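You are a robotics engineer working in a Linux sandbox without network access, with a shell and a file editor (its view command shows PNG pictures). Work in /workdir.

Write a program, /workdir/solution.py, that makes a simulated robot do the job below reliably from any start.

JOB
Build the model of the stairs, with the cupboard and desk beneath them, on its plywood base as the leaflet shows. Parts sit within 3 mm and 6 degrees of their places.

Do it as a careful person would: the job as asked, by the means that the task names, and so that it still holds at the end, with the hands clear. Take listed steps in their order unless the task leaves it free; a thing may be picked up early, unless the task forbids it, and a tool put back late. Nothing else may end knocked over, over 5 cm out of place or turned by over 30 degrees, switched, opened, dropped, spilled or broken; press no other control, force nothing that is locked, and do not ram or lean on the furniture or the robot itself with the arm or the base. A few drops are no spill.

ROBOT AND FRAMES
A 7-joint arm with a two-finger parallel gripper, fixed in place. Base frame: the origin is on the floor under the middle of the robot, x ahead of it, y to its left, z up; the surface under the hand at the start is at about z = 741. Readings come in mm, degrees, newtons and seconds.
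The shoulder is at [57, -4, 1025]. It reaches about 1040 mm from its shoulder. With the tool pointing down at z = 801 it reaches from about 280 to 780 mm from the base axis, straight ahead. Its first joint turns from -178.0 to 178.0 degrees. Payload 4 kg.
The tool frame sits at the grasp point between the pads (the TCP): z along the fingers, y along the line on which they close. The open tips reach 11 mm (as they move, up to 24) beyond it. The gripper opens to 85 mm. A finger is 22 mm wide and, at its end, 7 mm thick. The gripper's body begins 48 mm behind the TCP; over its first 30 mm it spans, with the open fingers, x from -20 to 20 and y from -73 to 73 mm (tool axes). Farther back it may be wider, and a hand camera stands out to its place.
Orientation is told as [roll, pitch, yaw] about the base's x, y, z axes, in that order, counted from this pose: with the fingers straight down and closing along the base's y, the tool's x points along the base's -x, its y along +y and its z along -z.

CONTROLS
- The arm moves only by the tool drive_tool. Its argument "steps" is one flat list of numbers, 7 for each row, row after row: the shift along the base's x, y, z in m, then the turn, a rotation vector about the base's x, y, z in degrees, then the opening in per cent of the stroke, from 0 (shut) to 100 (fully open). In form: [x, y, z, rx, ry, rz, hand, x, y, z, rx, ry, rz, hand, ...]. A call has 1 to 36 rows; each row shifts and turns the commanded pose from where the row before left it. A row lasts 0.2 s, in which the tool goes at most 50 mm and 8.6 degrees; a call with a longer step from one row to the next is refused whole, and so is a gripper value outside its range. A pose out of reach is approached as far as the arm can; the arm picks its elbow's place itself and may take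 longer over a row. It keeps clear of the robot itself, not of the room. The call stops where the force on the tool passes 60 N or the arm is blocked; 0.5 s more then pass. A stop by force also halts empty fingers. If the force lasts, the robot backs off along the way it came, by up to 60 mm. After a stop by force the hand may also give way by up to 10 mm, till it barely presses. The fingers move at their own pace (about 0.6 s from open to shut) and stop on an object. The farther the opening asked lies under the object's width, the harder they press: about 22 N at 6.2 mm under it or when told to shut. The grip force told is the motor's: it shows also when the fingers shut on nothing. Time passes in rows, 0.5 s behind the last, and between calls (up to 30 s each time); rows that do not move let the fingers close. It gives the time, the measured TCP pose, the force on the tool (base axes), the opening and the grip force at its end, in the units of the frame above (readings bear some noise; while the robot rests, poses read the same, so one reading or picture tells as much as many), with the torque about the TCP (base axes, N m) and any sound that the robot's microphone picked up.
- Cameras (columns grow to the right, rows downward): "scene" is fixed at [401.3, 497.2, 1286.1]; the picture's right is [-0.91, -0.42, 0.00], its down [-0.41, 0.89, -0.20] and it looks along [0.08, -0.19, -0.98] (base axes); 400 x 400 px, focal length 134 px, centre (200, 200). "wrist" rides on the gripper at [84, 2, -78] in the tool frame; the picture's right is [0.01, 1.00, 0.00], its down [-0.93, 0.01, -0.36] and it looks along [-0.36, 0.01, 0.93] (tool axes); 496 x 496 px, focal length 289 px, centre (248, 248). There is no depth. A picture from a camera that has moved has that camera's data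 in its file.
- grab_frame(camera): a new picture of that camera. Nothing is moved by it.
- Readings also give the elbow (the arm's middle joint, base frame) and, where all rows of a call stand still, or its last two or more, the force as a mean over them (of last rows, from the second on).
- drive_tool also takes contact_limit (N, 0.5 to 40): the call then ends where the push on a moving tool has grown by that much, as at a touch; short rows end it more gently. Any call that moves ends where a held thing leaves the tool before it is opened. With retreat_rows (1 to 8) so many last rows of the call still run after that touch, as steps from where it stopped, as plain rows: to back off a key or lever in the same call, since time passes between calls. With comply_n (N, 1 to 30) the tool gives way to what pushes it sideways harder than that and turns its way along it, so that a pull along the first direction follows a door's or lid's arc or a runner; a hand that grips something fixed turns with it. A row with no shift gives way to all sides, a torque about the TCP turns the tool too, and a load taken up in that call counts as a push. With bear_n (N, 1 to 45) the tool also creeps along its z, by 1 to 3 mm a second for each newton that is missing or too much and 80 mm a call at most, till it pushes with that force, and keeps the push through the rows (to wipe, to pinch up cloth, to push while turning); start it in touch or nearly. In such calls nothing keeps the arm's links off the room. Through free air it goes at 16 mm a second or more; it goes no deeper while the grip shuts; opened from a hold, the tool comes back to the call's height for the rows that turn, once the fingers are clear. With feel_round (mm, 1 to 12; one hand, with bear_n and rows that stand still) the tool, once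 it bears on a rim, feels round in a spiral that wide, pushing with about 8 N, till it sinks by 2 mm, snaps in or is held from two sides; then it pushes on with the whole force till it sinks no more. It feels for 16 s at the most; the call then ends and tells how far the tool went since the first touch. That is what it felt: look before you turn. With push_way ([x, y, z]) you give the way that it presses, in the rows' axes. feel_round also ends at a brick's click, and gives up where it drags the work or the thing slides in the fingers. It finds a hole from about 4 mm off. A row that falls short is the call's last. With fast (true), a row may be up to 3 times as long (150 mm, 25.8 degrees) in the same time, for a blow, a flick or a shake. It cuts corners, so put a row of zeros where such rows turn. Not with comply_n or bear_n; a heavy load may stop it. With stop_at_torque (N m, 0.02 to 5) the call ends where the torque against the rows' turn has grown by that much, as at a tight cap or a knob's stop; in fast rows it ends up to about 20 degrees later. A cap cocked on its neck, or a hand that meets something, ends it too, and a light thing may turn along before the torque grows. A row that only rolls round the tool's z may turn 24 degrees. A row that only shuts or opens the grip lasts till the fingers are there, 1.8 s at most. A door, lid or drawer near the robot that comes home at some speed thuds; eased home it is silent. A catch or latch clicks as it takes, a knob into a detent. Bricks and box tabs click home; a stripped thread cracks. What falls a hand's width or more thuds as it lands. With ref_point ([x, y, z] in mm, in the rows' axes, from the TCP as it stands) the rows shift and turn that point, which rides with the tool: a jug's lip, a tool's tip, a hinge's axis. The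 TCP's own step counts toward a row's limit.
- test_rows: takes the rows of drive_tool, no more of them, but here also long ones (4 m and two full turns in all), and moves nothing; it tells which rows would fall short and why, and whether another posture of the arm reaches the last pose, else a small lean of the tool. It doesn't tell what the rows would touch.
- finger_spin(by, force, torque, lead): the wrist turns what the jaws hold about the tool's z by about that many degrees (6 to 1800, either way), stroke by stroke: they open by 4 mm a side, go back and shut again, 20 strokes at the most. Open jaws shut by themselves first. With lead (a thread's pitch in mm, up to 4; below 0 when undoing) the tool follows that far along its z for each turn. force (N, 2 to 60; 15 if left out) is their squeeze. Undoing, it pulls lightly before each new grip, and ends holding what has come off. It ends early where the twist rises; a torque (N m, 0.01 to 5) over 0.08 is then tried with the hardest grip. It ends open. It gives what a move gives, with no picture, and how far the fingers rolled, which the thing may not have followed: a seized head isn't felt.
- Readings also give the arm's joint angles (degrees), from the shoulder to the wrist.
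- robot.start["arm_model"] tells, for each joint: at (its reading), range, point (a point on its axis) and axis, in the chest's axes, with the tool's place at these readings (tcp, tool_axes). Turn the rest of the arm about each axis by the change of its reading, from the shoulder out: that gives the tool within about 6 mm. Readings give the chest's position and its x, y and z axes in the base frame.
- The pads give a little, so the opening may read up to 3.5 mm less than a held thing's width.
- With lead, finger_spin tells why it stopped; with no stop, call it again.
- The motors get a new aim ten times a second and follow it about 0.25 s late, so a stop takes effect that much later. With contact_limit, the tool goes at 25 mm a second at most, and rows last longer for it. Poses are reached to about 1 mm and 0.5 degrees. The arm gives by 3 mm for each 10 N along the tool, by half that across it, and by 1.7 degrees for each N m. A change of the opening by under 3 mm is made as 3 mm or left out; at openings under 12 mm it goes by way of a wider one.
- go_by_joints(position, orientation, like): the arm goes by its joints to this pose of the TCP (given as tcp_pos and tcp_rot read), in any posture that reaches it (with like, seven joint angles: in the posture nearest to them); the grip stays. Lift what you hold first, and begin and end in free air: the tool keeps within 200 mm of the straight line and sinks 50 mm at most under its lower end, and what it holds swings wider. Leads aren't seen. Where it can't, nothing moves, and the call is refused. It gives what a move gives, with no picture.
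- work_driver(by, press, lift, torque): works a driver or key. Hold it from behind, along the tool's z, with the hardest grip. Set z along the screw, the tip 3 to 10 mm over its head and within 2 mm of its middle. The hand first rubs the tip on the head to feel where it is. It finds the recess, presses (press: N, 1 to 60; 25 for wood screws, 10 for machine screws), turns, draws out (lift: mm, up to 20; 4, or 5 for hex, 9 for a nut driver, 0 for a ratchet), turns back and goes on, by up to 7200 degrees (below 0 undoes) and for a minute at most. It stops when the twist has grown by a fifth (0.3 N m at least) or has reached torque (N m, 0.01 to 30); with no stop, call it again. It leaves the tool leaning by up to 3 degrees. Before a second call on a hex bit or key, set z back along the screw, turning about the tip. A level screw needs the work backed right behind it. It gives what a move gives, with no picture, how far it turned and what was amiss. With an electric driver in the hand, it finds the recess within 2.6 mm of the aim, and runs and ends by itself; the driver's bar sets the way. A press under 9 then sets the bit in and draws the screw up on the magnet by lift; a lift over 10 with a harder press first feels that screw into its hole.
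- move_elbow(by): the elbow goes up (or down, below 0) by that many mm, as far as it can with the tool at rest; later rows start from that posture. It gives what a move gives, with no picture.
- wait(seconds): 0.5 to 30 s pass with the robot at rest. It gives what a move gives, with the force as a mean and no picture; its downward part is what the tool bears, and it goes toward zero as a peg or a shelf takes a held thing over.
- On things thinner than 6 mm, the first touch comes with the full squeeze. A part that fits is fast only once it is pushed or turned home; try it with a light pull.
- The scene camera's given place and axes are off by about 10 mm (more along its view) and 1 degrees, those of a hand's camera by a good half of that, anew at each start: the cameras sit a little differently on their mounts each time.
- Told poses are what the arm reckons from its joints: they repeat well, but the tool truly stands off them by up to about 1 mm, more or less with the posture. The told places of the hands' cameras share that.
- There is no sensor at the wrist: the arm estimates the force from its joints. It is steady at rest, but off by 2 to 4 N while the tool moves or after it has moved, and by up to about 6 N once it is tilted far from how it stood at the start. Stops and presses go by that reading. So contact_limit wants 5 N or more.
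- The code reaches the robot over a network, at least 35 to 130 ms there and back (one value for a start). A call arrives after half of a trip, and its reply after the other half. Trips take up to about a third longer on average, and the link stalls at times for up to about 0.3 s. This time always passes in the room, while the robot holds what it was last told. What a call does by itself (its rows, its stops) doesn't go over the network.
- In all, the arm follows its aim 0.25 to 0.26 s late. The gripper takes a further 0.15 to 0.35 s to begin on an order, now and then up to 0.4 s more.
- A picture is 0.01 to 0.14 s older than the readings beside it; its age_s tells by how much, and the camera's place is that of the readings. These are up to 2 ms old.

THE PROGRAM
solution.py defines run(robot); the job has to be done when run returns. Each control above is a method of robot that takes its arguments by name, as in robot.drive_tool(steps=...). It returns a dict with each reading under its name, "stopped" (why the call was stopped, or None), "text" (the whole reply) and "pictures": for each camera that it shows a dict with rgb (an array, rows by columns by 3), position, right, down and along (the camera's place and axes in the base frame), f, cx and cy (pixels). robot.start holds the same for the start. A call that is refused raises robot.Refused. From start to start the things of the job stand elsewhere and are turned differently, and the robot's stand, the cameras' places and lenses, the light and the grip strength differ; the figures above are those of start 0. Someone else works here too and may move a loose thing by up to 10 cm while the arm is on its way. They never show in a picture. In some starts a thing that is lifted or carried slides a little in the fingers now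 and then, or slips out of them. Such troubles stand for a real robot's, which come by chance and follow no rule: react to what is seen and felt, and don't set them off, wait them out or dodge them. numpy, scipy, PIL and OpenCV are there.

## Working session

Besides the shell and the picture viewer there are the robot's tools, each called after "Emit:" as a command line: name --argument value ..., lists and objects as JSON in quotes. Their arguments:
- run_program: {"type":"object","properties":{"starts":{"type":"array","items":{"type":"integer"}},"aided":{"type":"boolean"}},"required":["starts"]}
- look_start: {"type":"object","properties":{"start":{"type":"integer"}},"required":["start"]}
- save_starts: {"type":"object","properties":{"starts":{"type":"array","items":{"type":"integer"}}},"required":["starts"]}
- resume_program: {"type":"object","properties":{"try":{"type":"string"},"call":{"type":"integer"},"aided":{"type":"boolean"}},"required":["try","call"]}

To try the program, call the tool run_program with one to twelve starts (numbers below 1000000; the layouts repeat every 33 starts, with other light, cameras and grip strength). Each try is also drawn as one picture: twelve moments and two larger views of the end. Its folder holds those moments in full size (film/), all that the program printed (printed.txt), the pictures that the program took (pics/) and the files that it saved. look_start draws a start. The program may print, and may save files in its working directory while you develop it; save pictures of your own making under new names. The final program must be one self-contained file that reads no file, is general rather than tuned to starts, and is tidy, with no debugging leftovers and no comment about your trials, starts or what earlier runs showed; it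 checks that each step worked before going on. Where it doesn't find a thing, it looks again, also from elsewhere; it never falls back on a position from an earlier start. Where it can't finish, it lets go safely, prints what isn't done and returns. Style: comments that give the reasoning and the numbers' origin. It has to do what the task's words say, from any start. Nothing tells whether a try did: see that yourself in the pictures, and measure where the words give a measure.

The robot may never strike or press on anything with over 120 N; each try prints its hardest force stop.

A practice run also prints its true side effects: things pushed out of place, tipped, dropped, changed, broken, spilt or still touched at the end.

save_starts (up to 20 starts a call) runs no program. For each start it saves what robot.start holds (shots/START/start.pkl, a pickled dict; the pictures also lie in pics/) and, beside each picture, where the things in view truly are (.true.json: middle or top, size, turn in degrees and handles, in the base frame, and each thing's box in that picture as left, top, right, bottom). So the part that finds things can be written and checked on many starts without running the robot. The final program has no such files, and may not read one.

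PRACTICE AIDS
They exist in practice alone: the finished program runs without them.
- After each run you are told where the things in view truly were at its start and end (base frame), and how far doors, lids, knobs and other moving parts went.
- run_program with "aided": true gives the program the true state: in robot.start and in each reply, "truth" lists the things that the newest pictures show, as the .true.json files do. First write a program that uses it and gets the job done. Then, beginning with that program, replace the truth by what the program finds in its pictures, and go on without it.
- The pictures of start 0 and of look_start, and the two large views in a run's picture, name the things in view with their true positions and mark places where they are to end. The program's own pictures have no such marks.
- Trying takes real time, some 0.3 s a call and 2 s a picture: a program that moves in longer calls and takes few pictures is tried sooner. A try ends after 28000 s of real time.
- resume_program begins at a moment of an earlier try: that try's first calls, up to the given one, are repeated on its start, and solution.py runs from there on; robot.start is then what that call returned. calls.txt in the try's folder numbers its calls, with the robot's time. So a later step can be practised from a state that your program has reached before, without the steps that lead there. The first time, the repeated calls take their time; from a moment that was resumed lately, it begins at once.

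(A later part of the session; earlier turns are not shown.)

```bash
cd /workdir && cat src/40_search.py src/50_arm.py src/60_bench.py
```

```text
# ----------------------------------------------------------------------------
# Finding: the pictures are laid on level planes. A thing's edges and colours
# agree between the views on the planes at their own heights.
# ----------------------------------------------------------------------------

class Survey:
    """A patch of the table (ranges of x and y in `frame`) as several views show it."""

    CELL, LEVEL_STEP = 2.0, 3.0

    def __init__(self, views, frame, xs, ys):
        self.views, self.frame, self.levels = views, frame, {}
        self.x, self.y = np.meshgrid(np.arange(*xs, self.CELL), np.arange(*ys, self.CELL))

    def level(self, k):
        """Edge direction (as cosine and sine of twice its angle) and the COLOURS on plane number k."""
        if k not in self.levels:
            points = apply(self.frame, np.stack([self.x, self.y, np.full_like(self.x, k * self.LEVEL_STEP)], -1))
            total, count = np.zeros((6,) + self.x.shape, np.float32), np.full(self.x.shape, 0.05, np.float32)
            for view in self.views:
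                uv = view.project(points)
                weight = sample(view.free, uv, cv2.INTER_NEAREST) * unit(view.eye - points)[..., 2].clip(0) ** 4
                flat = cv2.GaussianBlur(sample(view.rgb, uv).astype(np.float32), (0, 0), 0.7)
                gx, gy = (cv2.Sobel(flat, cv2.CV_32F, dx, 1 - dx, scale=1 / 8) for dx in (1, 0))
                xx, yy, xy = ((a * b) @ np.ones(3, np.float32) for a, b in ((gx, gx), (gy, gy), (gx, gy)))
                total[:2] += weight * np.array([yy - xx, -2 * xy]) / (xx + yy + 12.0 ** 2)
                total[2:] += weight * sample(view.colours, uv).transpose(2, 0, 1) / 255
                count += weight
            self.levels[k] = total / count
        return self.levels[k]

    def add_shifted(self, score, layer, weight, point):
        dx, dy = np.round(point[:2] / self.CELL).astype(int)
        h, w = score.shape
        if abs(dx) < w and abs(dy) < h:
            score[max(-dy, 0):h - max(dy, 0), max(-dx, 0):w - max(dx, 0)] += \
                np.float32(weight) * layer[max(dy, 0):h + min(dy, 0), max(dx, 0):w + min(dx, 0)]

    def candidates(self, shape, rest, span, keep):
        """The likeliest poses of a shape that lies as in `rest`, turned by up to `span` about the vertical."""
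        points, tangents = shape.outline(apply(inv(rest), 1e4 * EZ))
        points, tangents = apply(rest, points), tangents @ rest[:3, :3].T
        level = np.round(points[:, 2] / self.LEVEL_STEP).astype(int)
        flat = abs(tangents[:, 2]) < 0.6
        levels = [k for k, _ in collections.Counter(level[flat]).most_common(6)]
        chosen = np.flatnonzero(flat & np.isin(level, levels))
        chosen = chosen[np.linspace(0, len(chosen) - 1, min(len(chosen), 48)).astype(int)]
        faces = apply(rest, shape.skin)[(shape.skin_normals @ rest[2, :3] > 0.4) | (not shape.flat_sided)]
        face_level = np.round(faces[:, 2] / self.LEVEL_STEP).astype(int)
        tinted = np.flatnonzero(np.isin(face_level, levels) | (not shape.flat_sided))
        tinted = tinted[np.linspace(0, len(tinted) - 1, min(len(tinted), 16)).astype(int)]

        best, best_yaw = np.full(self.x.shape, -9, np.float32), np.zeros(self.x.shape)
        step = np.clip(np.degrees(1.5 * self.CELL / norm(points[:, :2]).max()), 1.5, 6)
        for yaw in np.arange(-span / 2, span / 2 + 1e-6, step):
            R, score = turn(yaw * EZ), np.zeros_like(best)
            for i in chosen:
                twice = 2 * np.radians(bearing(tangents[i]) + yaw)
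                for layer, share in zip(self.level(level[i]), (np.cos(twice), np.sin(twice))):
                    self.add_shifted(score, layer, share / len(chosen), apply(R, points[i]))
            for i in tinted:
                layer = self.level(face_level[i])[2 + COLOURS.index(shape.colour)]
                self.add_shifted(score, layer, 0.5 / len(tinted), apply(R, faces[i]))
            best_yaw[score > best] = yaw
            best = np.maximum(best, score)
        peaks = np.flatnonzero(best == cv2.dilate(best, np.ones((9, 9), np.uint8)))
        return [self.frame @ shift(self.x.flat[i], self.y.flat[i]) @ turn(best_yaw.flat[i] * EZ) @ rest
                for i in peaks[np.argsort(-best.flat[peaks])[:keep]]]


def colour_match(shape, T, views, blockers=()):
    """The share of a shape's visible faces that shows its colour."""
    total, count = 0.0, 1.0
    for view in views:
        eye = apply(inv(T), view.eye)
        facing = (unit(eye - shape.skin) * shape.skin_normals).sum(1)
        points, facing = apply(T, shape.skin[facing > 0.2]), facing[facing > 0.2]
        if len(points):
            weight = facing * view.shows(points, blockers)
            total += weight @ sample(view.colours, view.project(points)[None])[0, :, COLOURS.index(shape.colour)] / 255
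            count += weight.sum()
    return total / count


# ----------------------------------------------------------------------------
# The arm. Its lengths and joint ranges are those of robot.start["arm_model"].
# ----------------------------------------------------------------------------

SHOULDER = np.array([60.0, 0.0, 1025.0])
UPPER_ARM, FOREARM, HAND = 421.0, 314.4, 309.5
LONGEST, SHORTEST = 716.0, 275.0       # shoulder to wrist, with the elbow well off both its stops
STROKE = 85.0
FINGERS_DOWN = turn(180 * EX)


def hand_axes(heading, lean=0.0):
    """Fingers down and the camera's side towards `heading`; then leant over to that side."""
    return turn(heading * EZ) @ turn(lean * EY) @ FINGERS_DOWN


def wrist_of(T):
    return apply(T, -HAND * EZ) - SHOULDER


def posture(T):
    """The joint angles, and the elbow's place, that give a pose with the elbow straight up."""
    wrist = wrist_of(T)
    d = np.clip(norm(wrist), UPPER_ARM - FOREARM + 1, UPPER_ARM + FOREARM - 1)
    at_shoulder, at_wrist = (np.degrees(np.arccos((a * a + d * d - b * b) / (2 * a * d)))
                             for a, b in ((UPPER_ARM, FOREARM), (FOREARM, UPPER_ARM)))
    j1, j2, j4 = bearing(wrist), angle_between(wrist, EZ) - at_shoulder, at_shoulder + at_wrist
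    upper = turn(j1 * EZ) @ turn(j2 * EY)
    M = inv(upper @ turn(j4 * EY)) @ T
    joints = [j1, j2, 0.0, j4, -bearing(M[:2, 2]), angle_between(M[:3, 2], EZ), bearing(M[2, :2])]
    return joints, SHOULDER + UPPER_ARM * upper[:3, 2]


def slack(T):
    """How far a pose lies inside the arm's reach, in mm or degrees; below 0 it is outside."""
    wrist = wrist_of(T)
    reach = min(LONGEST - norm(wrist), norm(wrist) - SHORTEST, norm(wrist[:2]) - 170)
    if reach < 0:
        return reach
    j5, j6, j7 = posture(T)[0][4:]
    return min(reach, 150 - abs(j5), 113 - j6, j6 - 15, 172 - abs(j7))


def within_reach(T):
    """The pose, drawn in or pushed out at its height till the wrist can be there."""
    wrist = wrist_of(T)
    near, far = (np.sqrt(max(d ** 2 - wrist[2] ** 2, 170 ** 2)) for d in (SHORTEST, LONGEST))
    return shift(*(unit(wrist[:2]) * np.clip(norm(wrist[:2]), near, far) - wrist[:2])) @ T


def blend(A, B, share):
    return pose(A[:3, 3] + share * (B - A)[:3, 3], (turn(share * turn_between(A, B)) @ A)[:3, :3])


def straight(A, B, step):
    """Poses from A to B that are `step` mm apart; a degree counts as 5 mm."""
    n = int(max(norm((B - A)[:3, 3]), 5 * norm(turn_between(A, B))) / step) + 1
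    return [blend(A, B, (k + 1) / n) for k in range(n)]


def swing(A, B, step):
    """Like straight, but round the shoulder, and never turning the hand through its last joint's stop."""
    def split(T):
        out = T[:3, 3] - SHOULDER
        radial = turn(-bearing(out) * EZ) @ T
        tilt = turn_onto(-EZ, radial[:3, 2])
        j7 = posture(T)[0][6]
        return np.r_[norm(out[:2]), out[2], bearing(out), j7 + wrap(bearing((turn(-tilt) @ radial)[:2, 0]) - j7), tilt]

    def join(q):
        return pose(SHOULDER) @ turn(q[2] * EZ) @ shift(q[0], 0, q[1]) @ turn(q[4:]) @ hand_axes(q[3])
    a, b = split(A), split(B)
    d = b - a
    length = max(norm([d[0], d[1], np.radians(d[2]) * max(a[0], b[0])]), 5 * (abs(d[2] + d[3]) + norm(d[4:])))
    n = int(length / step) + 1
    return [within_reach(join(a + d * (k + 1) / n)) for k in range(n)]


class Arm:
    """The robot's controls. Rows are steps from the commanded pose, which is tracked here as `aim`."""

    def __init__(self, robot):
        self.robot, self.mount, self.strength = robot, np.eye(4), None
        self.note(robot.start)
        self.aim, self.grip = self.tool, min(self.opening, STROKE)
        self.camera = inv(self.tool) @ View(self.picture("wrist")).told

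    def note(self, reply):
        turned = Rotation.from_euler("xyz", reply["tcp_rot"], degrees=True).as_matrix()
        self.tool = pose(reply["tcp_pos"], turned @ np.diag([-1.0, 1.0, -1.0]))
        self.opening, self.force = reply["opening"], np.array(reply["force"])
        self.finger_force = reply["finger_force"]
        self.joints, self.elbow, self.stopped = reply["joint angles"], np.array(reply["elbow"]), reply["stopped"]

    def picture(self, camera):
        return self.robot.grab_frame(camera=camera)["pictures"][camera]

    def view(self):
        view = View(self.picture("wrist"), self.mount, opening=self.opening)
        self.tool = view.tool = view.told @ inv(self.camera)    # the camera's axes are told with more digits
        return view

    def drive(self, path, **options):
        """Go through the poses, a row each where the limits allow. False if the arm was stopped on the way."""
        rows = []
        for goal in path:
            for T in straight(self.aim, goal, 42):
                rows.append([*(T - self.aim)[:3, 3] / 1000, *turn_between(self.aim, T), 100 * self.grip / STROKE])
                self.aim = T
        for first in range(0, len(rows), 36):
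            self.note(self.robot.drive_tool(steps=np.ravel(rows[first:first + 36]).tolist(), **options))
            if self.stopped:
                self.aim = self.tool
                return False
        return True

    def glide(self, path, **options):
        """Drive through free air and come to rest.

        There the tool lands within some tenths of a millimetre of its aim, which keeps the tracking true.
        """
        arrived = self.drive(path + path[-1:], **options)
        lost = norm((self.tool - self.aim)[:3, 3]) > 2.5 or norm(turn_between(self.aim, self.tool)) > 1.2
        self.aim = blend(self.aim, self.tool, 1.0 if lost else 0.3)
        return arrived and not lost

        self.grip = float(np.clip(opening, 0, STROKE))
        self.drive([self.aim] * 3)

    def try_strength(self):
        """The motor's full force shows when the fingers shut on nothing."""
        self.set_grip(0)
        self.drive([self.aim])
        self.strength = self.finger_force

    def pinch(self, width):
        """Close on a part with about 28 N: from a harder grip it would shoot away if it slipped.

        The force grows from nothing at 2 mm under the width to the full strength at 6.2 mm.
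        """
        self.set_grip(width - 2 - 4.2 * min(28 / self.strength, 1.5))
        self.drive([self.aim])


# ----------------------------------------------------------------------------
# Moving among the things on the bench.
# ----------------------------------------------------------------------------

class Trouble(Exception):
    """A step did not work as planned."""


class Replan(Trouble):
    """A part lies otherwise than was thought, and its pose has been put right."""


class Stuck(Trouble):
    """There is no plan for a step."""


class Room:
    """Clearance tests against (shape, pose) obstacles and the bench top, whose pose is `top`."""

    ENOUGH = 20.0

    def __init__(self, obstacles, top):
        self.obstacles, self.level = obstacles, inv(top)[2]
        corners = [apply(T, shape.corners) for shape, T in obstacles]
        self.low = np.array([c.min(0) for c in corners]) - self.ENOUGH
        self.high = np.array([c.max(0) for c in corners]) + self.ENOUGH

    def height(self, points):
        return (points @ self.level[:3]).min() + self.level[3]

    def gap(self, points):
        least = self.ENOUGH
        for k in np.flatnonzero(((self.low < points.max(0)) & (self.high > points.min(0))).all(1)):
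            shape, T = self.obstacles[k]
            local = apply(inv(T), points)
            local = local[((local > shape.low - least) & (local < shape.high + least)).all(1)]
            if len(local):
                least = min(least, shape.distance(local).min())
        return least

    def bears(self, points, margin):
        """Whether a body with these points touches something, give or take the margin."""
        return -margin < self.height(points) and min(self.height(points), self.gap(points)) < margin

    def arm_gap(self, T):
        """For the hand's body and the forearm. Their sizes are estimates, so 6 mm are taken off."""
        axis = along_line(wrist_of(T) + SHOULDER, posture(T)[1], 25)
        points = np.vstack([apply(T, HAND_BODY)] + [axis + 50 * side for side in (EX, -EX, EY, -EY, EZ, -EZ)])
        return min(self.gap(points), self.height(points)) - 6

    def hand_gap(self, T, cloud):
        """For the whole arm, with `cloud` for the fingers and what they hold."""
        points = apply(T, cloud)
        return min(self.gap(points), self.height(points), self.arm_gap(T))


class Mover:
    """Knows where things are and takes the hand from place to place without touching them."""

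    def __init__(self, robot, parts):
        self.arm, self.parts = Arm(robot), parts
        self.base = self.leaflet = None
        self.held = self.in_hand = None      # the part between the fingers and its pose in the tool frame
        self.handled = None                  # the part that the hand last went for
        self.tries = collections.Counter()   # how often each grip has been tried on the part in work
        self.unknown = []                    # space that has not been looked at yet

    @property
    def top(self):
        return self.base @ shift(z=-BASE_THICK)

    def on_mat(self, T):
        x, y, _ = apply(inv(self.top), T[:3, 3])
        return MAT_X[0] + 40 < x < MAT_X[1] - 40 and MAT_Y[0] + 30 < y < MAT_Y[1] - 100

    def things(self, but=()):
        """The base, the leaflet and the parts at rest, as (shape, pose)."""
        found = [(BASE, self.base), (LEAFLET, self.leaflet)]
        found += [(p.shape, p.pose) for p in self.parts if p is not self.held and p not in but]
        return [(shape, T) for shape, T in found if T is not None]

    def blockers(self, but=()):
        """All that may hide something from the hand's camera just now."""
        held = [] if self.held is None or self.held in but else [(self.held.shape, self.arm.tool @ self.in_hand)]
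        return self.things(but) + held + [(rack, self.base) for rack in RACKS]

    def room(self, but=()):
        fixed = [(shape, self.base) for shape in RACKS + SURROUNDINGS + self.unknown]
        return Room(self.things(but) + fixed, self.top)

    def load(self):
        fingers = finger_cloud(round(max(self.arm.opening, self.arm.grip)))
        return fingers if self.held is None else np.vstack([fingers, apply(self.in_hand, self.held.shape.cloud)])

    def route(self, goal, detours=False):
        """Up, across and down, as low as leaves 12 mm all round. None if there is no such way."""
        room, cloud, start = self.room(), self.load(), self.arm.aim
        least, heights = min(slack(start), slack(goal), 0) - 3, self.top[2, 3] + np.arange(0, 480, 15)

        def free(A, B, margin):
            return all(slack(T) > least and room.hand_gap(T, cloud) > margin for T in swing(A, B, 14))

        def lifted(T, height):
            return within_reach(shift(z=max(height - T[2, 3], 0)) @ T)

        def leaves(T, U):
            return free(T, U, min(room.hand_gap(T, cloud) - 1.5, 5))
        for height in heights[heights > min(start[2, 3], goal[2, 3]) - 15]:
            A, B = lifted(start, height), lifted(goal, height)
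            if free(A, B, 12):
                if leaves(start, A) and leaves(goal, B):
                    return [start, A, B, goal]
                break

        # Far out, the hand cannot rise much before it has come in. Grow ways from both ends till they meet.
        ways, line, random = ([[start]], [[goal]]), [start] + swing(start, goal, 40), np.random.default_rng(0)
        for _ in range(500 if detours else 0):
            near = line[int(np.clip(random.uniform(-0.6, 1.6), 0, 1) * (len(line) - 1))]
            C = within_reach(shift(*random.normal(0, 60, 2), abs(random.normal(0, 130))) @ near)
            if free(C, C, 12):
                for tree in ways:
                    nearest = sorted(tree, key=lambda way: norm((way[-1] - C)[:3, 3]) + 60 * len(way))[:4]
                    tree += itertools.islice((way + [C] for way in nearest if leaves(way[-1], C)), 1)
                if all(tree[-1][-1] is C for tree in ways):
                    return ways[0][-1] + ways[1][-1][-2::-1]
        return None

    def fall_risk(self, T):
        """How much harm it would do if the held part fell from the hand at pose T; 1 is a fall of no height."""
        shape, local = self.held.shape, inv(self.top) @ T @ self.in_hand
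        place, fall = apply(local, shape.centre), apply(local, shape.corners)[:, 2].min()
        scatter = fall / 2 + (10 if shape.flat_sided else 60)
        to_model = norm(np.maximum(abs(place[:2]) - BASE.high[:2], 0))
        to_back = norm(np.maximum([abs(place[0]) - BASE.high[0], STRING_Y - place[1]], 0))      # behind the wall string
        to_reach = 740 - norm((apply(self.top, place) - SHOULDER)[:2])
        distances = np.array([to_model, to_back, to_reach, place[1] - MAT_Y[0]])
        return 1 + fall / 30 + ramp(distances - scatter, np.array([30, 30, 50, 60]), -40) @ (6, 12, 10, 40)

    def low_route(self, goal):
        """The way on a grid along which a fall of the held part would do least harm (A* search), or None."""
        room, cloud, start = self.room(), self.load(), self.arm.aim
        line, way = [start] + swing(start, goal, 10), (goal - start)[:3, 3] * (1, 1, 0)
        n, least = int(norm(way) / 40) + 1, min(slack(start), slack(goal), 0) - 3
        grid = np.array([way / n, 35 * unit(np.cross(EZ, way)), 20 * EZ])
        steps = [(i, j, 0) for i in (-1, 0, 1) for j in (-1, 0, 1) if i or j] + [(0, 0, 1), (0, 0, -1)]

        @functools.cache
        def at(cell):
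            T = pose(start[:3, 3] + cell @ grid, line[round(np.clip(cell[0] / n, 0, 1) * (len(line) - 1))][:3, :3])
            return T, self.fall_risk(T)

        margins = [(T[:3, 3], min(room.hand_gap(T, cloud) - 1.5, 8)) for T in (start, goal)]

        def free(A, B):
            # Straight over both ends, the way may be as narrow as they are.
            return all(slack(T) > least and room.hand_gap(T, cloud) > min(
                12, *(margin + norm((T[:3, 3] - end)[:2]) / 8 for end, margin in margins)) for T in swing(A, B, 14)[::-1])

        def harm(path):
            return sum(norm((B - A)[:3, 3]) * np.mean([self.fall_risk(T) for T in [A] + swing(A, B, 30)])
                       for A, B in zip(path, path[1:]))

        def straightened(path):
            k = next(k for k in range(len(path) - 1, 0, -1) if k == 1 or
                     harm([path[0], path[k]]) < 1.05 * harm(path[:k + 1]) and free(path[0], path[k]))
            return [path[0]] + (straightened(path[k:]) if k < len(path) - 1 else path[k:])
        queue, done = [(0.0, 0.0, [(0, 0, 0)])], set()
        while queue and len(done) < 1200:
            _, cost, cells = heapq.heappop(queue)
            cell, (T, risk) = cells[-1], at(cells[-1])
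            if cell in done or len(cells) > 1 and not free(at(cells[-2])[0], T):
                continue
            if cell[:2] == (n, 0) and abs(T[2, 3] - goal[2, 3] - 10) <= 10 and free(T, goal):
                return straightened([at(c)[0] for c in cells] + [goal])
            done.add(cell)
            for step in steps:
                i, j, k = near = tuple(np.add(cell, step))
                if -3 < i < n + 3 and abs(j) < 6 and k < 20 and near not in done:
                    total = cost + norm(step @ grid) * (risk + at(near)[1]) / 2
                    heapq.heappush(queue, (total + 6 * norm((at(near)[0] - goal)[:3, 3]), total, cells + [near]))
        return None

    def travel(self, goal, corners=None):
        for _ in range(3):
            corners = corners or self.held and self.low_route(goal) or self.route(goal, detours=True)
            if self.held: note(" way", *[np.round(apply(inv(self.base) @ T @ self.in_hand, self.held.shape.centre)).astype(int) for T in corners or []])
            if corners is None:
                raise Trouble("there is no free way for the arm")
            path = []
            for A, B in zip(corners, corners[1:]):
                if not np.allclose(A, B):
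                    leg = swing(A, B, 40 if self.held is None else 30)
                    path += leg + leg[-1:]        # a still row, or the lagging arm would cut the corner
            arrived = self.arm.glide(path or [goal])
            self.check_hold()
            self.raise_elbow()
            if arrived:
                return
            corners = None
        raise Trouble("the arm does not get to its place")

    def check_hold(self):
        arm, part = self.arm, self.held
        if part is not None and (arm.opening < arm.grip + 1.5 or "left the tool" in str(arm.stopped)):
            part.pose, self.held = arm.tool @ self.in_hand, None
            raise Trouble(f"the {part.kind.name} slipped out of the fingers")

    def raise_elbow(self):
        """The elbow swings aside near a joint's stop and stays there; the reach tests want it up."""
        arm = self.arm
        sunk = posture(arm.tool)[1][2] - arm.elbow[2]
        if sunk > 25 and slack(arm.tool) > 20:
            with contextlib.suppress(arm.robot.Refused):
                arm.note(arm.robot.move_elbow(by=float(sunk)))

    def look_at(self, point, distance, heading, slant=21.0, target=None):
        """A picture of a point, from as near to the wanted viewpoint as reach and room allow.

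        The camera stands on the `heading` side and looks down `slant` off the vertical (21 with the fingers
        straight down). Viewpoints from which the `target` part is hidden are passed over.
        """
        room, cloud, camera = self.room(), self.load(), self.arm.camera @ self.arm.mount
        blockers = self.things([target])
        sights = np.array([point]) if target is None else apply(target.pose, target.shape.skin[::5])
        choices = itertools.product(range(-180, 180, 20), (0, -10, -21, -35, -50, 12), (0, 30, 70, 120, 190))
        cost = {c: abs(c[0]) / 40 + abs(c[1]) / 12 + c[2] / 40 for c in choices}
        best = (np.inf, None)
        for choice in sorted(cost, key=cost.get):
            if cost[choice] >= best[0]:
                break
            T = hand_axes(heading + choice[0], slant + choice[1] - 21)
            T = pose(point - apply(T @ camera, (distance + choice[2]) * EZ)) @ T
            if slack(T) > 2 and room.hand_gap(T, cloud) > 13:
                hidden = np.mean(~in_sight(sights, (T @ camera)[:3, 3], blockers))
                if cost[choice] + 8 * hidden < best[0]:
                    corners = self.route(T)
                    best = (cost[choice] + 8 * hidden, corners) if corners else best
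        if best[1] is None:
            raise Trouble("the camera cannot be brought there")
        self.travel(best[1][-1], best[1])
        return self.arm.view()
```

```bash
cd /workdir && cat src/70_finder.py
```

```text
# ----------------------------------------------------------------------------
# Getting to know the bench: the base, the camera's mount, the leaflet, the parts.
# ----------------------------------------------------------------------------

BENCH_Z = 741.0        # as told, give or take a centimetre

# Till they have been found, parts as high as a string may stand anywhere round the base, and the leaflet behind it.
UNSEEN = [Shape("white", [solid], spacing=100.0) for solid in (
    fitting(-360, 90, 380, 680, 170), fitting(350, 90, 360, 680, 115), fitting(0, -170, 340, 160, 115),
    Solid([(x, y, z - BASE_THICK) for x in (-380, 380) for y, z in ((70, 0), (220, 270), (430, 270), (430, 0))]))]


class Finder(Mover):

    def heading(self, angle):
        """A bearing in the model frame as a bearing in the robot's."""
        return bearing(self.base[:2, 0]) + angle

    def unfold(self):
        """Start from the elbow-up posture, high over the bench, with the camera on the hand's far side."""
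        arm = self.arm
        azimuth = bearing(arm.tool[:3, 3] - SHOULDER)
        high = apply(turn(azimuth * EZ), (400, 0, 70)) + SHOULDER
        arm.glide([shift(z=high[2] - arm.aim[2, 3]) @ arm.aim])
        T = pose(high) @ hand_axes(azimuth)
        arm.note(arm.robot.go_by_joints(position=high.tolist(), orientation=[0.0, 0.0, float(wrap(azimuth + 180))],
                                        like=[float(j) for j in posture(T)[0]]))
        arm.aim = arm.tool

    def find_base(self):
        """With the hand's camera, from high above. The fixed camera tells where to look first."""
        guesses = [base_in(View(self.arm.picture("scene")))[1]]
        guesses += [turn(azimuth * EZ) @ shift(580, 0, BENCH_Z) @ turn(-90 * EZ) for azimuth in range(80, -60, -25)]
        self.unfold()
        for self.base in guesses:
            spot = self.base[:3, 3]
            score, self.base = base_in(self.look_at(spot, 420, bearing(spot - SHOULDER), 5))
            note("base", score, ps(self.base))
            if score > 0.55:
                return
        raise Trouble("the plywood base cannot be found")

    def refit_base(self, views, freedom, mount_freedom, reaches=(6, 4, 2.5, 1.5, 1.5)):
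        found = fit(BASE, self.base, views, freedom, pose(self.base[:3, 3]), self.things()[1:], reaches, mount_freedom)
        self.base, self.arm.mount[:] = found.pose, self.arm.mount @ found.mount
        return found

    def calibrate(self):
        """The camera sits some 5 mm off its told place. Views of the base from all sides show by how much."""
        arm = self.arm
        views = [self.look_at(self.base[:3, 3], 310, self.heading(90))]
        self.refit_base(views, [8, 8, 8, 1e-4, 1e-4, 2], 1e-4, (10, 6, 4, 2.5, 1.5))
        for x, distance, angle, slant in ((0, 310, 220, 21), (-30, 290, 170, 5), (0, 300, -40, 21), (40, 240, 10, 40),
                                          (-50, 215, 0, 21), (60, 215, 90, 21), (55, 215, 180, 21)):
            views.append(self.look_at(apply(self.base, x * EX), distance, self.heading(angle), slant))
            self.refit_base(views, [5, 5, 5, 1e-4, 1e-4, 1], [5, 5, 5, 0.7, 0.7, 0.7], (14, 10, 6, 4, 2.5, 1.5))

        # Pictures tell the camera's height over the base, but only a touch tells the fingers'.
        arm.try_strength()
        arm.grip = 13.0
        above = self.base @ shift(45, -10, tip_reach(arm.grip) + 14) @ hand_axes(180)
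        self.travel(above)
        if arm.drive(straight(above, shift(z=-24) @ above, 1.5), contact_limit=6):
            raise Trouble("the base is not where it seems to be")
        error = shift(z=apply(inv(self.base) @ arm.tool, tip_reach(arm.opening) * EZ)[2])
        arm.glide([above])
        told = above @ arm.camera
        self.base, arm.mount[:] = error @ self.base, inv(told) @ error @ told @ arm.mount
        found = self.refit_base(views, [2, 2, 1e-4, 1e-4, 1e-4, 0.5], [2, 2, 2, 0.3, 0.3, 0.3])
        note("calibrated", arm.strength, found.support, error[2, 3], ps(self.base), ps(arm.mount))

    def overview(self):
        """Pictures of the whole mat from above."""
        self.arm.grip = STROKE
        spots = [(x, -130) for x in (0, -220, -420)] + [(x, 110) for x in (-420, -220, 0, 200, 380)]
        spots = apply(self.top, [(x, y, 0) for x, y in spots + [(380, -130), (200, -130)]])
        return [self.look_at(spot, 340, bearing(spot - SHOULDER), 8) for spot in spots]

    def find_leaflet(self, views):
        """The hand has to keep off the leaflet. Its lower corners are bright inside and dark outside."""
        rim = [(x, 0, 0, 1) for x in range(-195, 196, 39)] + [(210 * s, h, -s, 0) for s in (-1, 1) for h in (15, 35, 55)]
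        x, h, dx, dh = np.transpose(rim)
        sheet = shift(z=5.4) @ turn(60 * EX)
        inside, outside = (apply(sheet, np.c_[x + step * dx, h + step * dh, 0 * x]) for step in (6, -6))
        places = np.array(list(itertools.product(range(-200, 200, 5), range(70, 300, 4), [0])))
        scored = []
        for yaw in np.arange(-30, 30.1, 1.5):
            points = apply(self.top, apply(turn(yaw * EZ), np.array([inside, outside]))[:, None] + places[:, None])
            score = np.zeros(len(places))
            for view in views:
                uv = view.project(points)
                (a, a_free), (b, b_free) = ([sample(image, p) for image in (view.rgb[..., 1], view.free)] for p in uv)
                score += (np.log((a + 9.0) / (b + 9.0)).clip(-0.7, 0.7) * (a_free & b_free)).sum(1)
            scored.append((score.max(), self.top @ shift(*places[score.argmax()]) @ turn(yaw * EZ)))
        start = max(scored, key=lambda s: s[0])[1]
        found = fit(LEAFLET, start, views, [5, 5, 0.5, 0.3, 0.3, 2], pose(start[:3, 3]))
        note("leaflet", found.support, ps(inv(self.top) @ found.pose))
        self.leaflet = found.pose

    def survey(self, views, xs, ys):
        for view in views:
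            view.blot_out(LEAFLET, self.leaflet)       # its drawings look like parts
            view.blot_edges(self.blockers())
        return Survey(views, self.top, xs, ys)

    def matches(self, survey, shape, rests, keep):
        """(score, pose) for the places where a shape may lie as in one of the rests, the best first."""
        things, blockers, room, scored = self.things(), self.blockers(), self.room(), []
        for rest in rests:
            upright_post = not shape.flat_sided and abs(rest[2, 2]) > 0.9
            for T in survey.candidates(shape, rest, 0 if upright_post else 360, keep):
                if room.bears(apply(T, shape.cloud), 12) and not overlaps(shape, T, things):
                    near = best_views(survey.views, shape, T, blockers)
                    scored += [rate(shape, T, near, blockers, tilted) for tilted in (False, True)]
        return sorted(scored, key=lambda s: -s[0])

    def find_parts(self, views):
        """Give poses to as many parts as the views show."""
        # Parts with more features go first, so that a plainer shape is not laid on them.
        survey = self.survey(views, MAT_X, MAT_Y)
        for kind in (OPEN_STRINGS, WALL_STRINGS, CUPBOARDS, WELLS, NEWELS, BALUSTERS, TREADS, LIDS, LEGS, RAILS):
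            wanted = [p for p in self.parts if p.kind is kind]
            for score, T in self.matches(survey, kind.shape, kind.rests, len(wanted) + 6):
                if not overlaps(kind.shape, T, self.things()):
                    note("found" if wanted else "   next", kind.name, score, ps(inv(self.top) @ T))
                    if not wanted or score < 0.45:
                        break
                    wanted.pop(0).pose = kind.nearest_twin(T, self.top @ kind.rests[0])

    def hunt(self, kind, views, xs, ys):
        """The score and the pose of the best match for a part that may lie on any face, anywhere, or be propped up."""
        survey, shape = self.survey(views, xs, ys), kind.shape
        blockers, room, best = self.blockers(), self.room(), (0.0, None)
        for heights in ((0, 9, 18), range(30, 180, 13)):      # on the mat, a rack or the base; else on the model
            if best[0] < 0.6:
                rests = kind.rests + [shift(z=height) @ face for face in kind.faces for height in heights]
                for _, start in self.matches(survey, shape, rests, 3)[:8:2]:
                    score, T = polish(shape, start, best_views(views, shape, start, blockers), blockers)
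                    if score > best[0] and room.bears(apply(T, shape.cloud), 4) and not overlaps(shape, T, blockers):
                        best = score, T
        note(" hunt", [view.id for view in views], best[0], best[1] is not None and ps(inv(self.top) @ best[1]))
        if best[1] is not None:
            for view in views: mark(view, shape, best[1])
        return best

    def rise(self):
        """Open the empty hand and take it straight up, over the height of any loose part."""
        arm = self.arm
        arm.glide(swing(arm.aim, shift(z=max(self.top[2, 3] + 210 - arm.aim[2, 3], 0)) @ arm.aim, 25))
        arm.grip = STROKE

    def look_round(self, spot, distance):
        return [self.look_at(spot, distance, bearing(spot - SHOULDER) + side, 25) for side in (-80, 0, 80)]

    def look_model_over(self):
        """Pictures of the model from its open sides."""
        return [self.look_at(apply(self.base, (x, -20, z)), 270, self.heading(angle), slant) for x, z, angle, slant in
                ((-50, 70, -140, 50), (40, 50, -100, 65), (60, 50, -30, 65), (50, 170, -60, 45))]

    def find_again(self, part):
        """Look round the place where a part was last, and failing that everywhere. A close look has to confirm it."""
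        def patch(spot, half):
            return [(middle - half, middle + half) for middle in apply(inv(self.top), spot)[:2]]
        self.rise()
        last, part.pose, part.fitted, views = part.pose, None, False, []
        for nearby in (True, False, False)[last is None:]:
            if nearby:
                spot = apply(self.top, apply(inv(self.top) @ last, part.shape.centre) * (1, 1, 0))
                views, area = self.look_round(spot, 320), patch(spot, 220)
            elif len(views) < 10:
                views, area = views + self.look_model_over() + self.overview(), (MAT_X, MAT_Y)
            score, T = self.hunt(part.kind, views, *area)
            if score > 0.3:
                spot = apply(T, part.shape.centre)
                views += self.look_round(spot, 150 + part.shape.radius)
                score, T = self.hunt(part.kind, views[-3:], *patch(spot, part.shape.radius + 30))
                if score > 0.42:
                    part.pose = part.kind.nearest_twin(T, self.top if last is None else last)
                    return
        raise Stuck(f"the {part.kind.name} cannot be found")


def base_in(view):
    """The score and the pose of the best match for the whole base in one picture. Its open side faces the robot."""
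    survey = Survey([view], shift(z=BENCH_Z), (0, 850), (-600, 800))
    starts = [T @ turn(half * EZ) for T in survey.candidates(BASE, shift(z=BASE_THICK), 360, 5) for half in (0, 180)]
    fits = [fit(BASE, T @ shift(x, 0, z), [view], [9, 9, 10, 1e-4, 1e-4, 3], reaches=(4, 3, 2, 1.5, 1.5))
            for T in starts if apply(inv(T), SHOULDER)[1] < 0 for x in (-8, 0, 8) for z in (-15, 0, 15)]
    return max(((f.support * colour_match(BASE, f.pose, [view]) * view.shows(apply(f.pose, BASE.skin)).mean(), f.pose)
                for f in fits), key=lambda scored: scored[0])


def rate(shape, T, views, blockers, tilted):
    """Fit a shape and score it by its edges and its colour. A free tilt flatters the fit, so it costs a little."""
    tilt = 5 if tilted else 0.2
    found = fit(shape, T, views, [3, 3, 3, tilt, tilt, 4], None, blockers, (4, 3, 2, 1.5, 1.5))
    colour = min(1.0, colour_match(shape, found.pose, views, blockers) / 0.6)
    return found.support * colour * ramp(found.count, 0, 60) - 0.03 * tilted, found.pose


def polish(shape, T, views, blockers):
    """Like rate, from a rough start: turn, tip and shift the shape for as long as that betters its score."""
    best, gain = rate(shape, T, views, blockers, True), 1.0
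    while gain > 0.01:
        score, T = best
        centre = apply(T, shape.centre)
        moves = [(turn(yaw * EZ, centre), False) for yaw in (0, 180)]
        moves += [(turn(angle * axis, centre), True) for angle in (12, 28) for axis in circle(0, 0, 0, 1, 6)]
        moves += [(pose(step * axis), True) for step in (-7, 7) for axis in T[:3, :3].T]
        best = max([best] + [rate(shape, M @ T, views, blockers, tilted) for M, tilted in moves], key=lambda s: s[0])
        gain = best[0] - score
    return best


def overlaps(shape, T, things):
    """Whether a shape would reach into one of the things, or lie under it."""
    points = apply(T, shape.skin[::2])
    inside = np.any([other.distance(apply(inv(U), points)) < -0.7 for other, U in things], 0)
    same = any(norm(apply(U, other.centre) - apply(T, shape.centre)) < 12 for other, U in things)
    return same or inside.mean() > 0.12 or in_sight(points, points[0] + 1e3 * EZ, things).mean() < 0.3


def best_views(views, shape, T, blockers):
    """The four views that show most of a shape, the best last."""
    points = apply(T, shape.skin[::4])
    return sorted(views, key=lambda view: view.shows(points, blockers).mean() / norm(view.eye - points.mean(0)))[-4:]
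```

```bash
cd /workdir && cat src/80_hands.py
```

```text
# ----------------------------------------------------------------------------
# Taking parts.
# ----------------------------------------------------------------------------

Access = collections.namedtuple("Access", "cost twin opening")
Plan = collections.namedtuple("Plan", "cost grip pick place")
Stop = collections.namedtuple("Stop", "cost release rest put take")
Push = collections.namedtuple("Push", "cost path before after")     # the part's poses round the path's last step
NO_ACCESS = Access(np.inf, None, None)
PUSHER_OPENING = 13.0


def best_plan(kind, picks, places):
    """The grip that best serves both for taking a part and for putting it down, or None."""
    best = Plan(np.inf, None, None, None)
    for k, grip in enumerate(kind.grips):
        if grip.cost + 1 < best.cost and grip.cost + picks(k).cost < best.cost:
            best = min(best, Plan(grip.cost + picks(k).cost + places(k).cost, grip, picks(k), places(k)),
                       key=lambda plan: plan.cost)
    return best if best.grip else None


class Picker(Finder):

    def access(self, room, T, kind, grip, sides=()):
        """The best way for the hand to hold a part at pose T by a grip, and to come or go with open fingers."""
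        options = []
        for k, twin in enumerate(kind.twins):
            tool = T @ twin @ grip.pose
            # The tips may skim the mat: the arm gives way by a millimetre for 2 N.
            if norm(wrist_of(tool)) > LONGEST or room.height(apply(tool, finger_cloud(grip.width))) < -1.2:
                continue
            spare = min(slack(tool), slack(shift(z=kind.entry + 22) @ tool), slack(tool @ shift(z=-35)))
            if spare > 0:
                off_side = min((abs(wrap(bearing(tool[:2, 0]) - self.heading(s))) for s in sides), default=0)
                awkward = angle_between(tool[:3, 2], -EZ) / 60 + abs(posture(tool)[0][6]) / 300 + ramp(spare, 20, 0)
                reversed_ = k > 0 and kind.shape.flat_sided
                options.append((awkward + off_side / 60 + 1.2 * reversed_ + self.tries[id(grip)] ** 2 / 4, twin, tool))
        best = NO_ACCESS
        for cost, twin, tool in sorted(options, key=lambda option: option[0]):
            way = [tool @ shift(z=-back) for back in (0, 12, 24, 40)]
            if cost < best.cost and room.gap(apply(tool, finger_cloud(grip.width))) > 0.2 and all(
                    room.arm_gap(U) > 0 for U in way[::3]):
                for play in (8, 5, 3):
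                    opening = grip.width + 2 * play
                    gap = min(play, *(room.gap(apply(U, finger_cloud(opening))) for U in way))
                    if room.height(apply(tool, finger_cloud(opening))) > -1.5 and gap > 0.5:
                        best = min(best, Access(cost + 4 / (gap + 0.5), twin, opening), key=lambda a: a.cost)
        return best

    def holds(self, part, T, room=None, sides=()):
        """The access to a part at pose T, as a function of the grip's number."""
        room = room or self.room([part])
        return functools.cache(lambda k: self.access(room, T, part.kind, part.kind.grips[k], sides))

    def final_holds(self, part):
        holds = self.holds(part, self.base @ part.place @ part.release, sides=part.kind.camera)
        return lambda k: NO_ACCESS if part.kind.grips[k].rough else holds(k)

    def grip_cost(self, part, T):
        """How hard it is to pick a part up at all, were it at pose T."""
        plan = best_plan(part.kind, self.holds(part, T), lambda k: Access(0, None, None))
        return plan.cost if plan else np.inf

    def remeasure(self, part, views):
        """Refine a resting part's pose. The newest view alone has to bear it out: the part may have been moved."""
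        blockers = self.blockers([part])
        freedom = [4, 4, 1, 1, 1, 4] if len(views) == 1 else [3, 3, 2, 1, 1, 3]
        found = fit(part.shape, part.pose, views, freedom, blockers=blockers)
        newest = fit(part.shape, found.pose, views[-1:], [0.3] * 6, blockers=blockers, reaches=(1.5,))
        colour = colour_match(part.shape, found.pose, views[-1:], blockers)
        note(" remeasure", views[-1].id, found.support, newest.support, int(newest.count), colour, ps(inv(self.base) @ found.pose))
        mark(views[-1], part.shape, found.pose)
        if newest.support * min(1.0, colour / 0.5) < 0.55 * part.kind.clear:
            raise Trouble(f"the {part.kind.name} is not where it was")
        part.pose = found.pose
        if part.kind.decoy is not None and len(views) == 1:
            other = fit(part.shape, found.pose @ part.kind.decoy, views, freedom, blockers=blockers)
            note(" decoy", other.support * colour_match(part.shape, other.pose, views, blockers), found.support * colour)
            if other.support * colour_match(part.shape, other.pose, views, blockers) > found.support * colour + 0.04:
                part.pose = other.pose
                raise Replan(f"the {part.kind.name} lies the other way round")

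    def pick(self, part, plan):
        arm, grip, self.handled = self.arm, plan.grip, part
        part.pose = part.pose @ plan.pick.twin
        note("pick", part.kind.name, plan.cost, grip.cost, plan.pick.cost, plan.place.cost, plan.pick.opening, plan.place.opening, ps(grip.pose))

        # The camera on its way in cannot tell depth from a shift along the pads; a look from the side can.
        tool = part.pose @ grip.pose
        side = bearing(tool[:2, 0]) - np.copysign(80, posture(tool)[0][6])
        arm.grip = STROKE
        views = [self.look_at(apply(part.pose, part.shape.centre), 130 + part.shape.radius, side, 35, part)]
        self.remeasure(part, views)
        overlap = tip_reach(grip.width) - apply(inv(grip.pose), part.shape.cloud)[:, 2].min()
        back = shift(z=-min(overlap, 25) - 12)
        arm.grip = plan.pick.opening
        self.travel(part.pose @ grip.pose @ back)
        views.append(arm.view())
        self.remeasure(part, views)

        tool = part.pose @ grip.pose
        self.tries[id(grip)] += 1
        arrived = arm.drive([tool @ back] + straight(tool @ back, tool, 5), contact_limit=8)
        note(" at", ps(inv(tool) @ arm.tool), arm.force)
        if arrived or norm((arm.tool - tool)[:3, 3]) < 2:
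            arm.pinch(grip.width)
            if arm.finger_force < 12:         # it has turned to a narrower way across
                arm.pinch(arm.opening)
        note(" shut", arm.opening, ps(inv(tool) @ arm.tool), arm.force, arm.finger_force, arm.grip)
        if not max(grip.width - 4.5, arm.grip + 1.5) < arm.opening < grip.width + 2.5:
            self.withdraw(plan.pick.opening)
            raise Trouble(f"the fingers did not close on the {part.kind.name}")
        self.held, self.taken = part, (part.pose, plan.pick.opening)
        self.in_hand = self.gripped = inv(grip.pose)
        arm.glide(straight(arm.aim, shift(z=24) @ arm.aim, 6))
        self.measure_held()

    def measure_held(self):
        """See how the part sits in the hand. The pads fix it across their faces, but it may slide down and turn."""
        self.check_hold()
        view, shape, blockers = self.arm.view(), self.held.shape, self.blockers([self.held])
        pads = view.tool @ shift(z=tip_reach(view.opening) - 10)
        before, down = inv(pads) @ view.tool @ self.gripped, unit(-pads[2, :3] * (1, 0, 1))

        def slid(found):
            slide = inv(pads) @ found.pose @ inv(before)
            return norm(slide[:3, 3]) + norm(turn_between(np.eye(4), slide))

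        def tried(slide, start):
            return fit(shape, pads @ slide @ inv(pads) @ start, [view], [0.5, 0.4, 0.6, 0.5, 0.8, 0.4], pads, blockers,
                       (4, 2.5, 1.5, 1.5))
        drops, asides = [pose(d * down) for d in range(0, 16, 3)], [pose(d * np.cross(EY, down)) for d in range(-6, 7, 3)]
        turns, cants = [turn(a * EY) for a in range(-12, 13, 3)], [turn(a * EX) for a in range(-12, 13, 3)]
        found = tried(np.eye(4), pads @ before)
        rounds = [[A @ B for A in shifts for B in twists if not np.allclose(A, B)] for shifts, twists in
                  ((drops, turns), (asides, turns[2:-2]), ([inv(drops[1])] + drops[:2], cants))]
        if self.held.kind is RAILS:       # it is seen edge on, so a shift and a turn together can look like neither
            rounds = [drops + turns]
        for slides in rounds:
            # Edges behind the part bear out many a pose by chance, so a slide has to be seen clearly.
            found = max([found] + [tried(slide, found.pose) for slide in slides],
                        key=lambda f: f.support - 0.03 * np.sqrt(slid(f)))
        note(" held", view.id, found.support, int(found.count), ps(inv(pads) @ found.pose @ inv(before)), view.opening, against(view, self.held, found.pose))
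        mark(view, self.held.shape, found.pose)
        if found.support < self.held.kind.clear * (0.55 - 0.05 * self.tries.total()):     # it may just be faint
            raise Trouble(f"the {self.held.kind.name} has turned in the fingers")
        self.in_hand = inv(view.tool) @ found.pose
        if slid(found) > 2:
            self.gripped = self.in_hand
        return view

    def withdraw(self, opening):
        self.arm.set_grip(opening)
        self.arm.glide(straight(self.arm.aim, self.arm.aim @ shift(z=-35), 9))

    def let_go(self, opening):
        arm, part = self.arm, self.held
        part.pose, self.held = arm.tool @ self.in_hand, None
        arm.drive([pose(arm.tool[:3, 3], arm.aim[:3, :3])])      # the arm stops pushing before the fingers part
        self.withdraw(opening)

    def set_down(self, T, opening):
        """Lower the held part to a pose till it touches, and let go."""
        arm = self.arm
        self.travel(shift(z=30) @ T @ inv(self.in_hand))
        with contextlib.suppress(Trouble):
            self.measure_held()
        if self.held is not None:
            tool = T @ inv(self.in_hand)
            arm.drive(straight(shift(z=20) @ tool, shift(z=-6) @ tool, 2), contact_limit=5)
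            note(" down", ps(inv(tool) @ arm.tool), arm.force, bool(arm.stopped))
            self.let_go(opening)

    def free_spots(self, part):
        """Places on the bare mat for a part: near it, roomy and within easy reach, the best first."""
        others = np.vstack([apply(inv(self.top) @ T, other.cloud) for other, T in self.blockers([part])])[:, :2]
        size, spots = norm((part.shape.high - part.shape.centre)[:2]) if part.shape.flat_sided else part.shape.radius, []
        for spot in itertools.product(range(-480, 481, 30), range(-170, 200, 30)):
            free, place = norm(others - spot).min() - size, apply(self.top, (*spot, 0))
            if free > 10:
                strain = abs(norm((place - SHOULDER)[:2]) - 520) / 100
                spots.append((norm(place - part.pose[:3, 3]) / 300 + 40 / free + strain ** 2, spot))
        return [self.top @ shift(*spot) for _, spot in sorted(spots)]

    def stopovers(self, part):
        """Places to put a part down for a new grip, the best first: (pose at release, pose at rest)."""
        kind = part.kind
        if kind is RAILS:
            # On the emptied ladder the hand can lean far enough to stand the rail up. Its bar
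            # rights itself from 43 degrees, so the hand need not lie down all the way.
            for roll, skew, y in itertools.product((33, 36, 39), (0, 15, -15, 30, -30, 45, -45), (-10, 20, -40, 50, -70)):
                for side, sign in itertools.product((0, 180), (-1, 1)):
                    T = self.top @ shift(301, y, 15) @ turn((side + skew) * EZ)
                    yield T @ shift(z=1.8) @ turn(sign * roll * EX) @ inv(RAIL_AXES), T @ inv(RAIL_AXES)
            return
        spots = self.free_spots(part)
        for k, (release, rest) in enumerate(kind.layings):
            for spot in spots[:3 if k > 1 else 6]:
                places = [spot @ turn(yaw * EZ) for yaw in range(0, 360, 20)]
                for T in sorted(places, key=lambda T: norm(turn_between(part.pose, T @ rest))):
                    yield T @ release, T @ rest

    def regrip(self, part, suits=lambda T: True):
        """Move a part to a pose that suits and from which it can be taken for its place. False if there is no way.

        A fallen part may need more than one such move, for each turns it by a quarter at most.
        """
        kind, room = part.kind, self.room([part])
        here, onward = self.holds(part, part.pose), self.final_holds(part)
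        if np.isinf(self.grip_cost(part, part.pose)):
            return False
        stops = [Stop(k / 50, release, rest, self.holds(part, release, room), self.holds(part, rest, room))
                 for k, (release, rest) in enumerate(self.stopovers(part))]

        def ways():
            for stop in stops:
                first = best_plan(kind, here, stop.put)
                second = first and best_plan(kind, onward, stop.take)
                if second and suits(stop.rest):
                    yield first.cost + second.cost + stop.cost, first, stop

        def by_another_stop(holds):
            plans = [(best_plan(kind, holds, stop.take), stop) for stop in stops]
            return functools.cache(lambda k: Access(min(
                (plan.cost + stop.put(k).cost for plan, stop in plans if plan), default=np.inf), None, None))
        for moves in range(3):
            onward = by_another_stop(onward) if moves else onward
            best = min(itertools.islice(ways(), 12), key=lambda way: way[0], default=None)
            if best:
                _, plan, stop = best
                note("stopover", best[0], moves, ps(inv(self.base) @ stop.release))
                self.pick(part, plan)
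                self.set_down(stop.release @ plan.place.twin, plan.place.opening)
                part.pose = stop.rest
                return True
        return False

    def clear_way(self, part):
        """Set aside a loose part that keeps the hand from this one. False if that would not help."""
        def frees(other, T):
            T, other.pose = other.pose, T
            cost, other.pose = self.grip_cost(part, part.pose), T
            return cost < np.inf
        loose = [p for p in self.parts if p is not part and not p.fitted and p.pose is not None]
        return any(frees(other, None) and self.regrip(other, functools.partial(frees, other)) for other in loose)

    def settled(self, shape, level):
        """How a flat part comes to rest on mat and racks, from a pose on the mat that may cut through them."""
        points = apply(inv(self.base) @ level, np.vstack([shape.cloud, shape.skin, shape.edges[:, 0]]))
        ground = np.full(len(points), -BASE_THICK)
        for bar in (bar for rack in RACKS for bar in rack.solids):
            over = bar.distance(points * (1, 1, 0) + (1 - BASE_THICK) * EZ) < 0
            ground[over] = np.maximum(ground[over], bar.corners[:, 2].max())
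        centre = apply(inv(self.base) @ level, shape.centre)
        arms = np.c_[np.ones(len(points)), (points - centre)[:, :2]]
        lift, dx, dy = linprog([1, 0, 0], -arms, points[:, 2] - ground, bounds=(None, None)).x
        return self.base @ shift(z=lift) @ turn(np.degrees([dy, -dx, 0]), centre) @ inv(self.base) @ level

    def pushes(self, room, part):
        """Pushes on the sides of a flat part along which it meets nothing.

        A push through the middle goes straight. One at a distance y from it also turns the part, by y / r**2
        a millimetre, where r is the part's mean radius (the usual model of sliding with friction).
        """
        shape, T = part.shape, part.pose
        points, spin = apply(T, shape.cloud), np.degrees(1 / (0.55 * shape.radius) ** 2)
        up = part.kind.up(T)
        level = turn(turn_onto(up, EZ), apply(T, shape.centre)) @ T
        level = shift(z=-room.height(apply(level, shape.corners))) @ level
        others = Room(self.things([part]), self.top)
        least = min(others.gap(points) - 0.5, 8)
        for side, share in itertools.product((0, 90, 180, 270), (0, -0.6, 0.6)):
            middle = pose(apply(T, shape.centre)) @ turn((bearing(level[:2, 0]) + side) * EZ)
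            local = apply(inv(middle), points)
            y = share * local[:, 1].max()
            near = local[abs(local[:, 1] - y) < FINGER_WIDTH / 2]
            edge = near[near[:, 0] < near[:, 0].min() + 4].min(0)
            path = [middle @ shift(edge[0], y + np.sign(y) * FINGER_WIDTH / 2, edge[2])]
            step, M, before = middle @ shift(x=10) @ turn(-10 * y * spin * EZ) @ inv(middle), np.eye(4), T
            for n in range(1, 6 if share else 19):
                M = step @ M
                after = self.settled(shape, M @ level)
                climbs = apply(after - before, shape.centre)[2] > 2 or up @ middle[:3, 0] < -0.1
                if climbs or others.gap(apply(after, shape.cloud)) < least or not self.on_mat(after):
                    break
                path = path + [M @ path[0]]
                if n in (2, 3, 5, 8, 12, 18):
                    # Where a part is turned or ends propped up, the outcome is less sure.
                    yield Push(n / 5 + 1.5 * abs(share) + norm(turn_between(M @ level, after)) / 10, path, before, after)
                before = after

    def pusher_path(self, room, part, path):
        """The tool's poses that bring the nearly shut fingertips along a pusher's poses, or None."""
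        fingers, ahead, foot = finger_cloud(PUSHER_OPENING), path[0][:3, 0], room.height(path[0][None, :3, 3])
        outward = np.cross(unit((path[0][:3, 3] - SHOULDER) * (1, 1, 0)), EZ)
        tilts = [outward * a for a in (0, 10, 20, 30, 40)] + [v * a for a in (15, 25) for v in circle(0, 0, 0, 1, 8)]
        for tilt, quarter, height in itertools.product(tilts, (180, 0, 90, 270), (max(foot - 3, 0), foot + 1.5)):
            tool = pose(path[0][:3, 3]) @ turn(tilt) @ hand_axes(bearing(ahead) + quarter)
            tool = tool @ shift(z=-tip_reach(PUSHER_OPENING))
            tool = shift(z=height - room.height(apply(tool, fingers))) @ tool
            way_in = np.vstack([fingers - back * EZ for back in (0, 15, 35)])
            while part.shape.distance(apply(inv(part.pose) @ tool, way_in)).min() < 4:
                tool = pose(-2 * ahead) @ tool
            tools = [tool @ shift(z=-35), tool] + [pose((U - path[0])[:3, 3] + 5 * ahead) @ tool for U in path]
            if all(slack(U) > 0 and room.gap(apply(U, fingers)) > 0.5 and room.arm_gap(U) > 2 for U in tools):
                return tools
        return None

    def push(self, part):
        """Push a flat part that cannot be gripped where it lies to a better place. False if there is no way to."""
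        arm, room, self.handled = self.arm, self.room([part]), part
        options = sorted(self.pushes(room, part), key=lambda option: option.cost)

        def strain(option):
            reach = norm((option.after[:3, 3] - SHOULDER)[:2])
            return abs(reach - 550) / 5 - room.gap(apply(option.after, part.shape.cloud)) - option.cost

        # Best is a push that is enough even if it falls a step short; next, the one that eases things most.
        cost, tools, T = np.inf, None, None
        for option in options:
            way = option.cost + 2 < cost and self.pusher_path(room, part, option.path)
            if way:
                total = self.grip_cost(part, option.before)
                if np.isinf(total):
                    total = 1000 + strain(option)
                else:
                    total = option.cost + max(total, self.grip_cost(part, option.after))
                if total < cost:
                    cost, tools, T = total, way, option.after
        if tools is None:
            return False
        note("slide", cost < 500, len(tools) - 3, ps(inv(self.top) @ part.pose), ps(inv(self.top) @ T), ps(inv(self.top) @ tools[1]))
        arm.grip = PUSHER_OPENING
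        self.travel(tools[0])
        self.remeasure(part, [arm.view()])
        if arm.drive(straight(tools[0], tools[1], 5), contact_limit=8) or norm((arm.tool - tools[1])[:3, 3]) < 2:
            arm.drive(tools[2:], contact_limit=12)
        note(" slid", arm.force, ps(inv(tools[-1]) @ arm.tool))
        clear = pose(0.4 * (tools[-2] - tools[-1])[:3, 3]) @ arm.aim
        arm.glide([clear, clear, clear @ shift(z=-35)])
        part.pose = T
        self.find_again(part)
        return True
```

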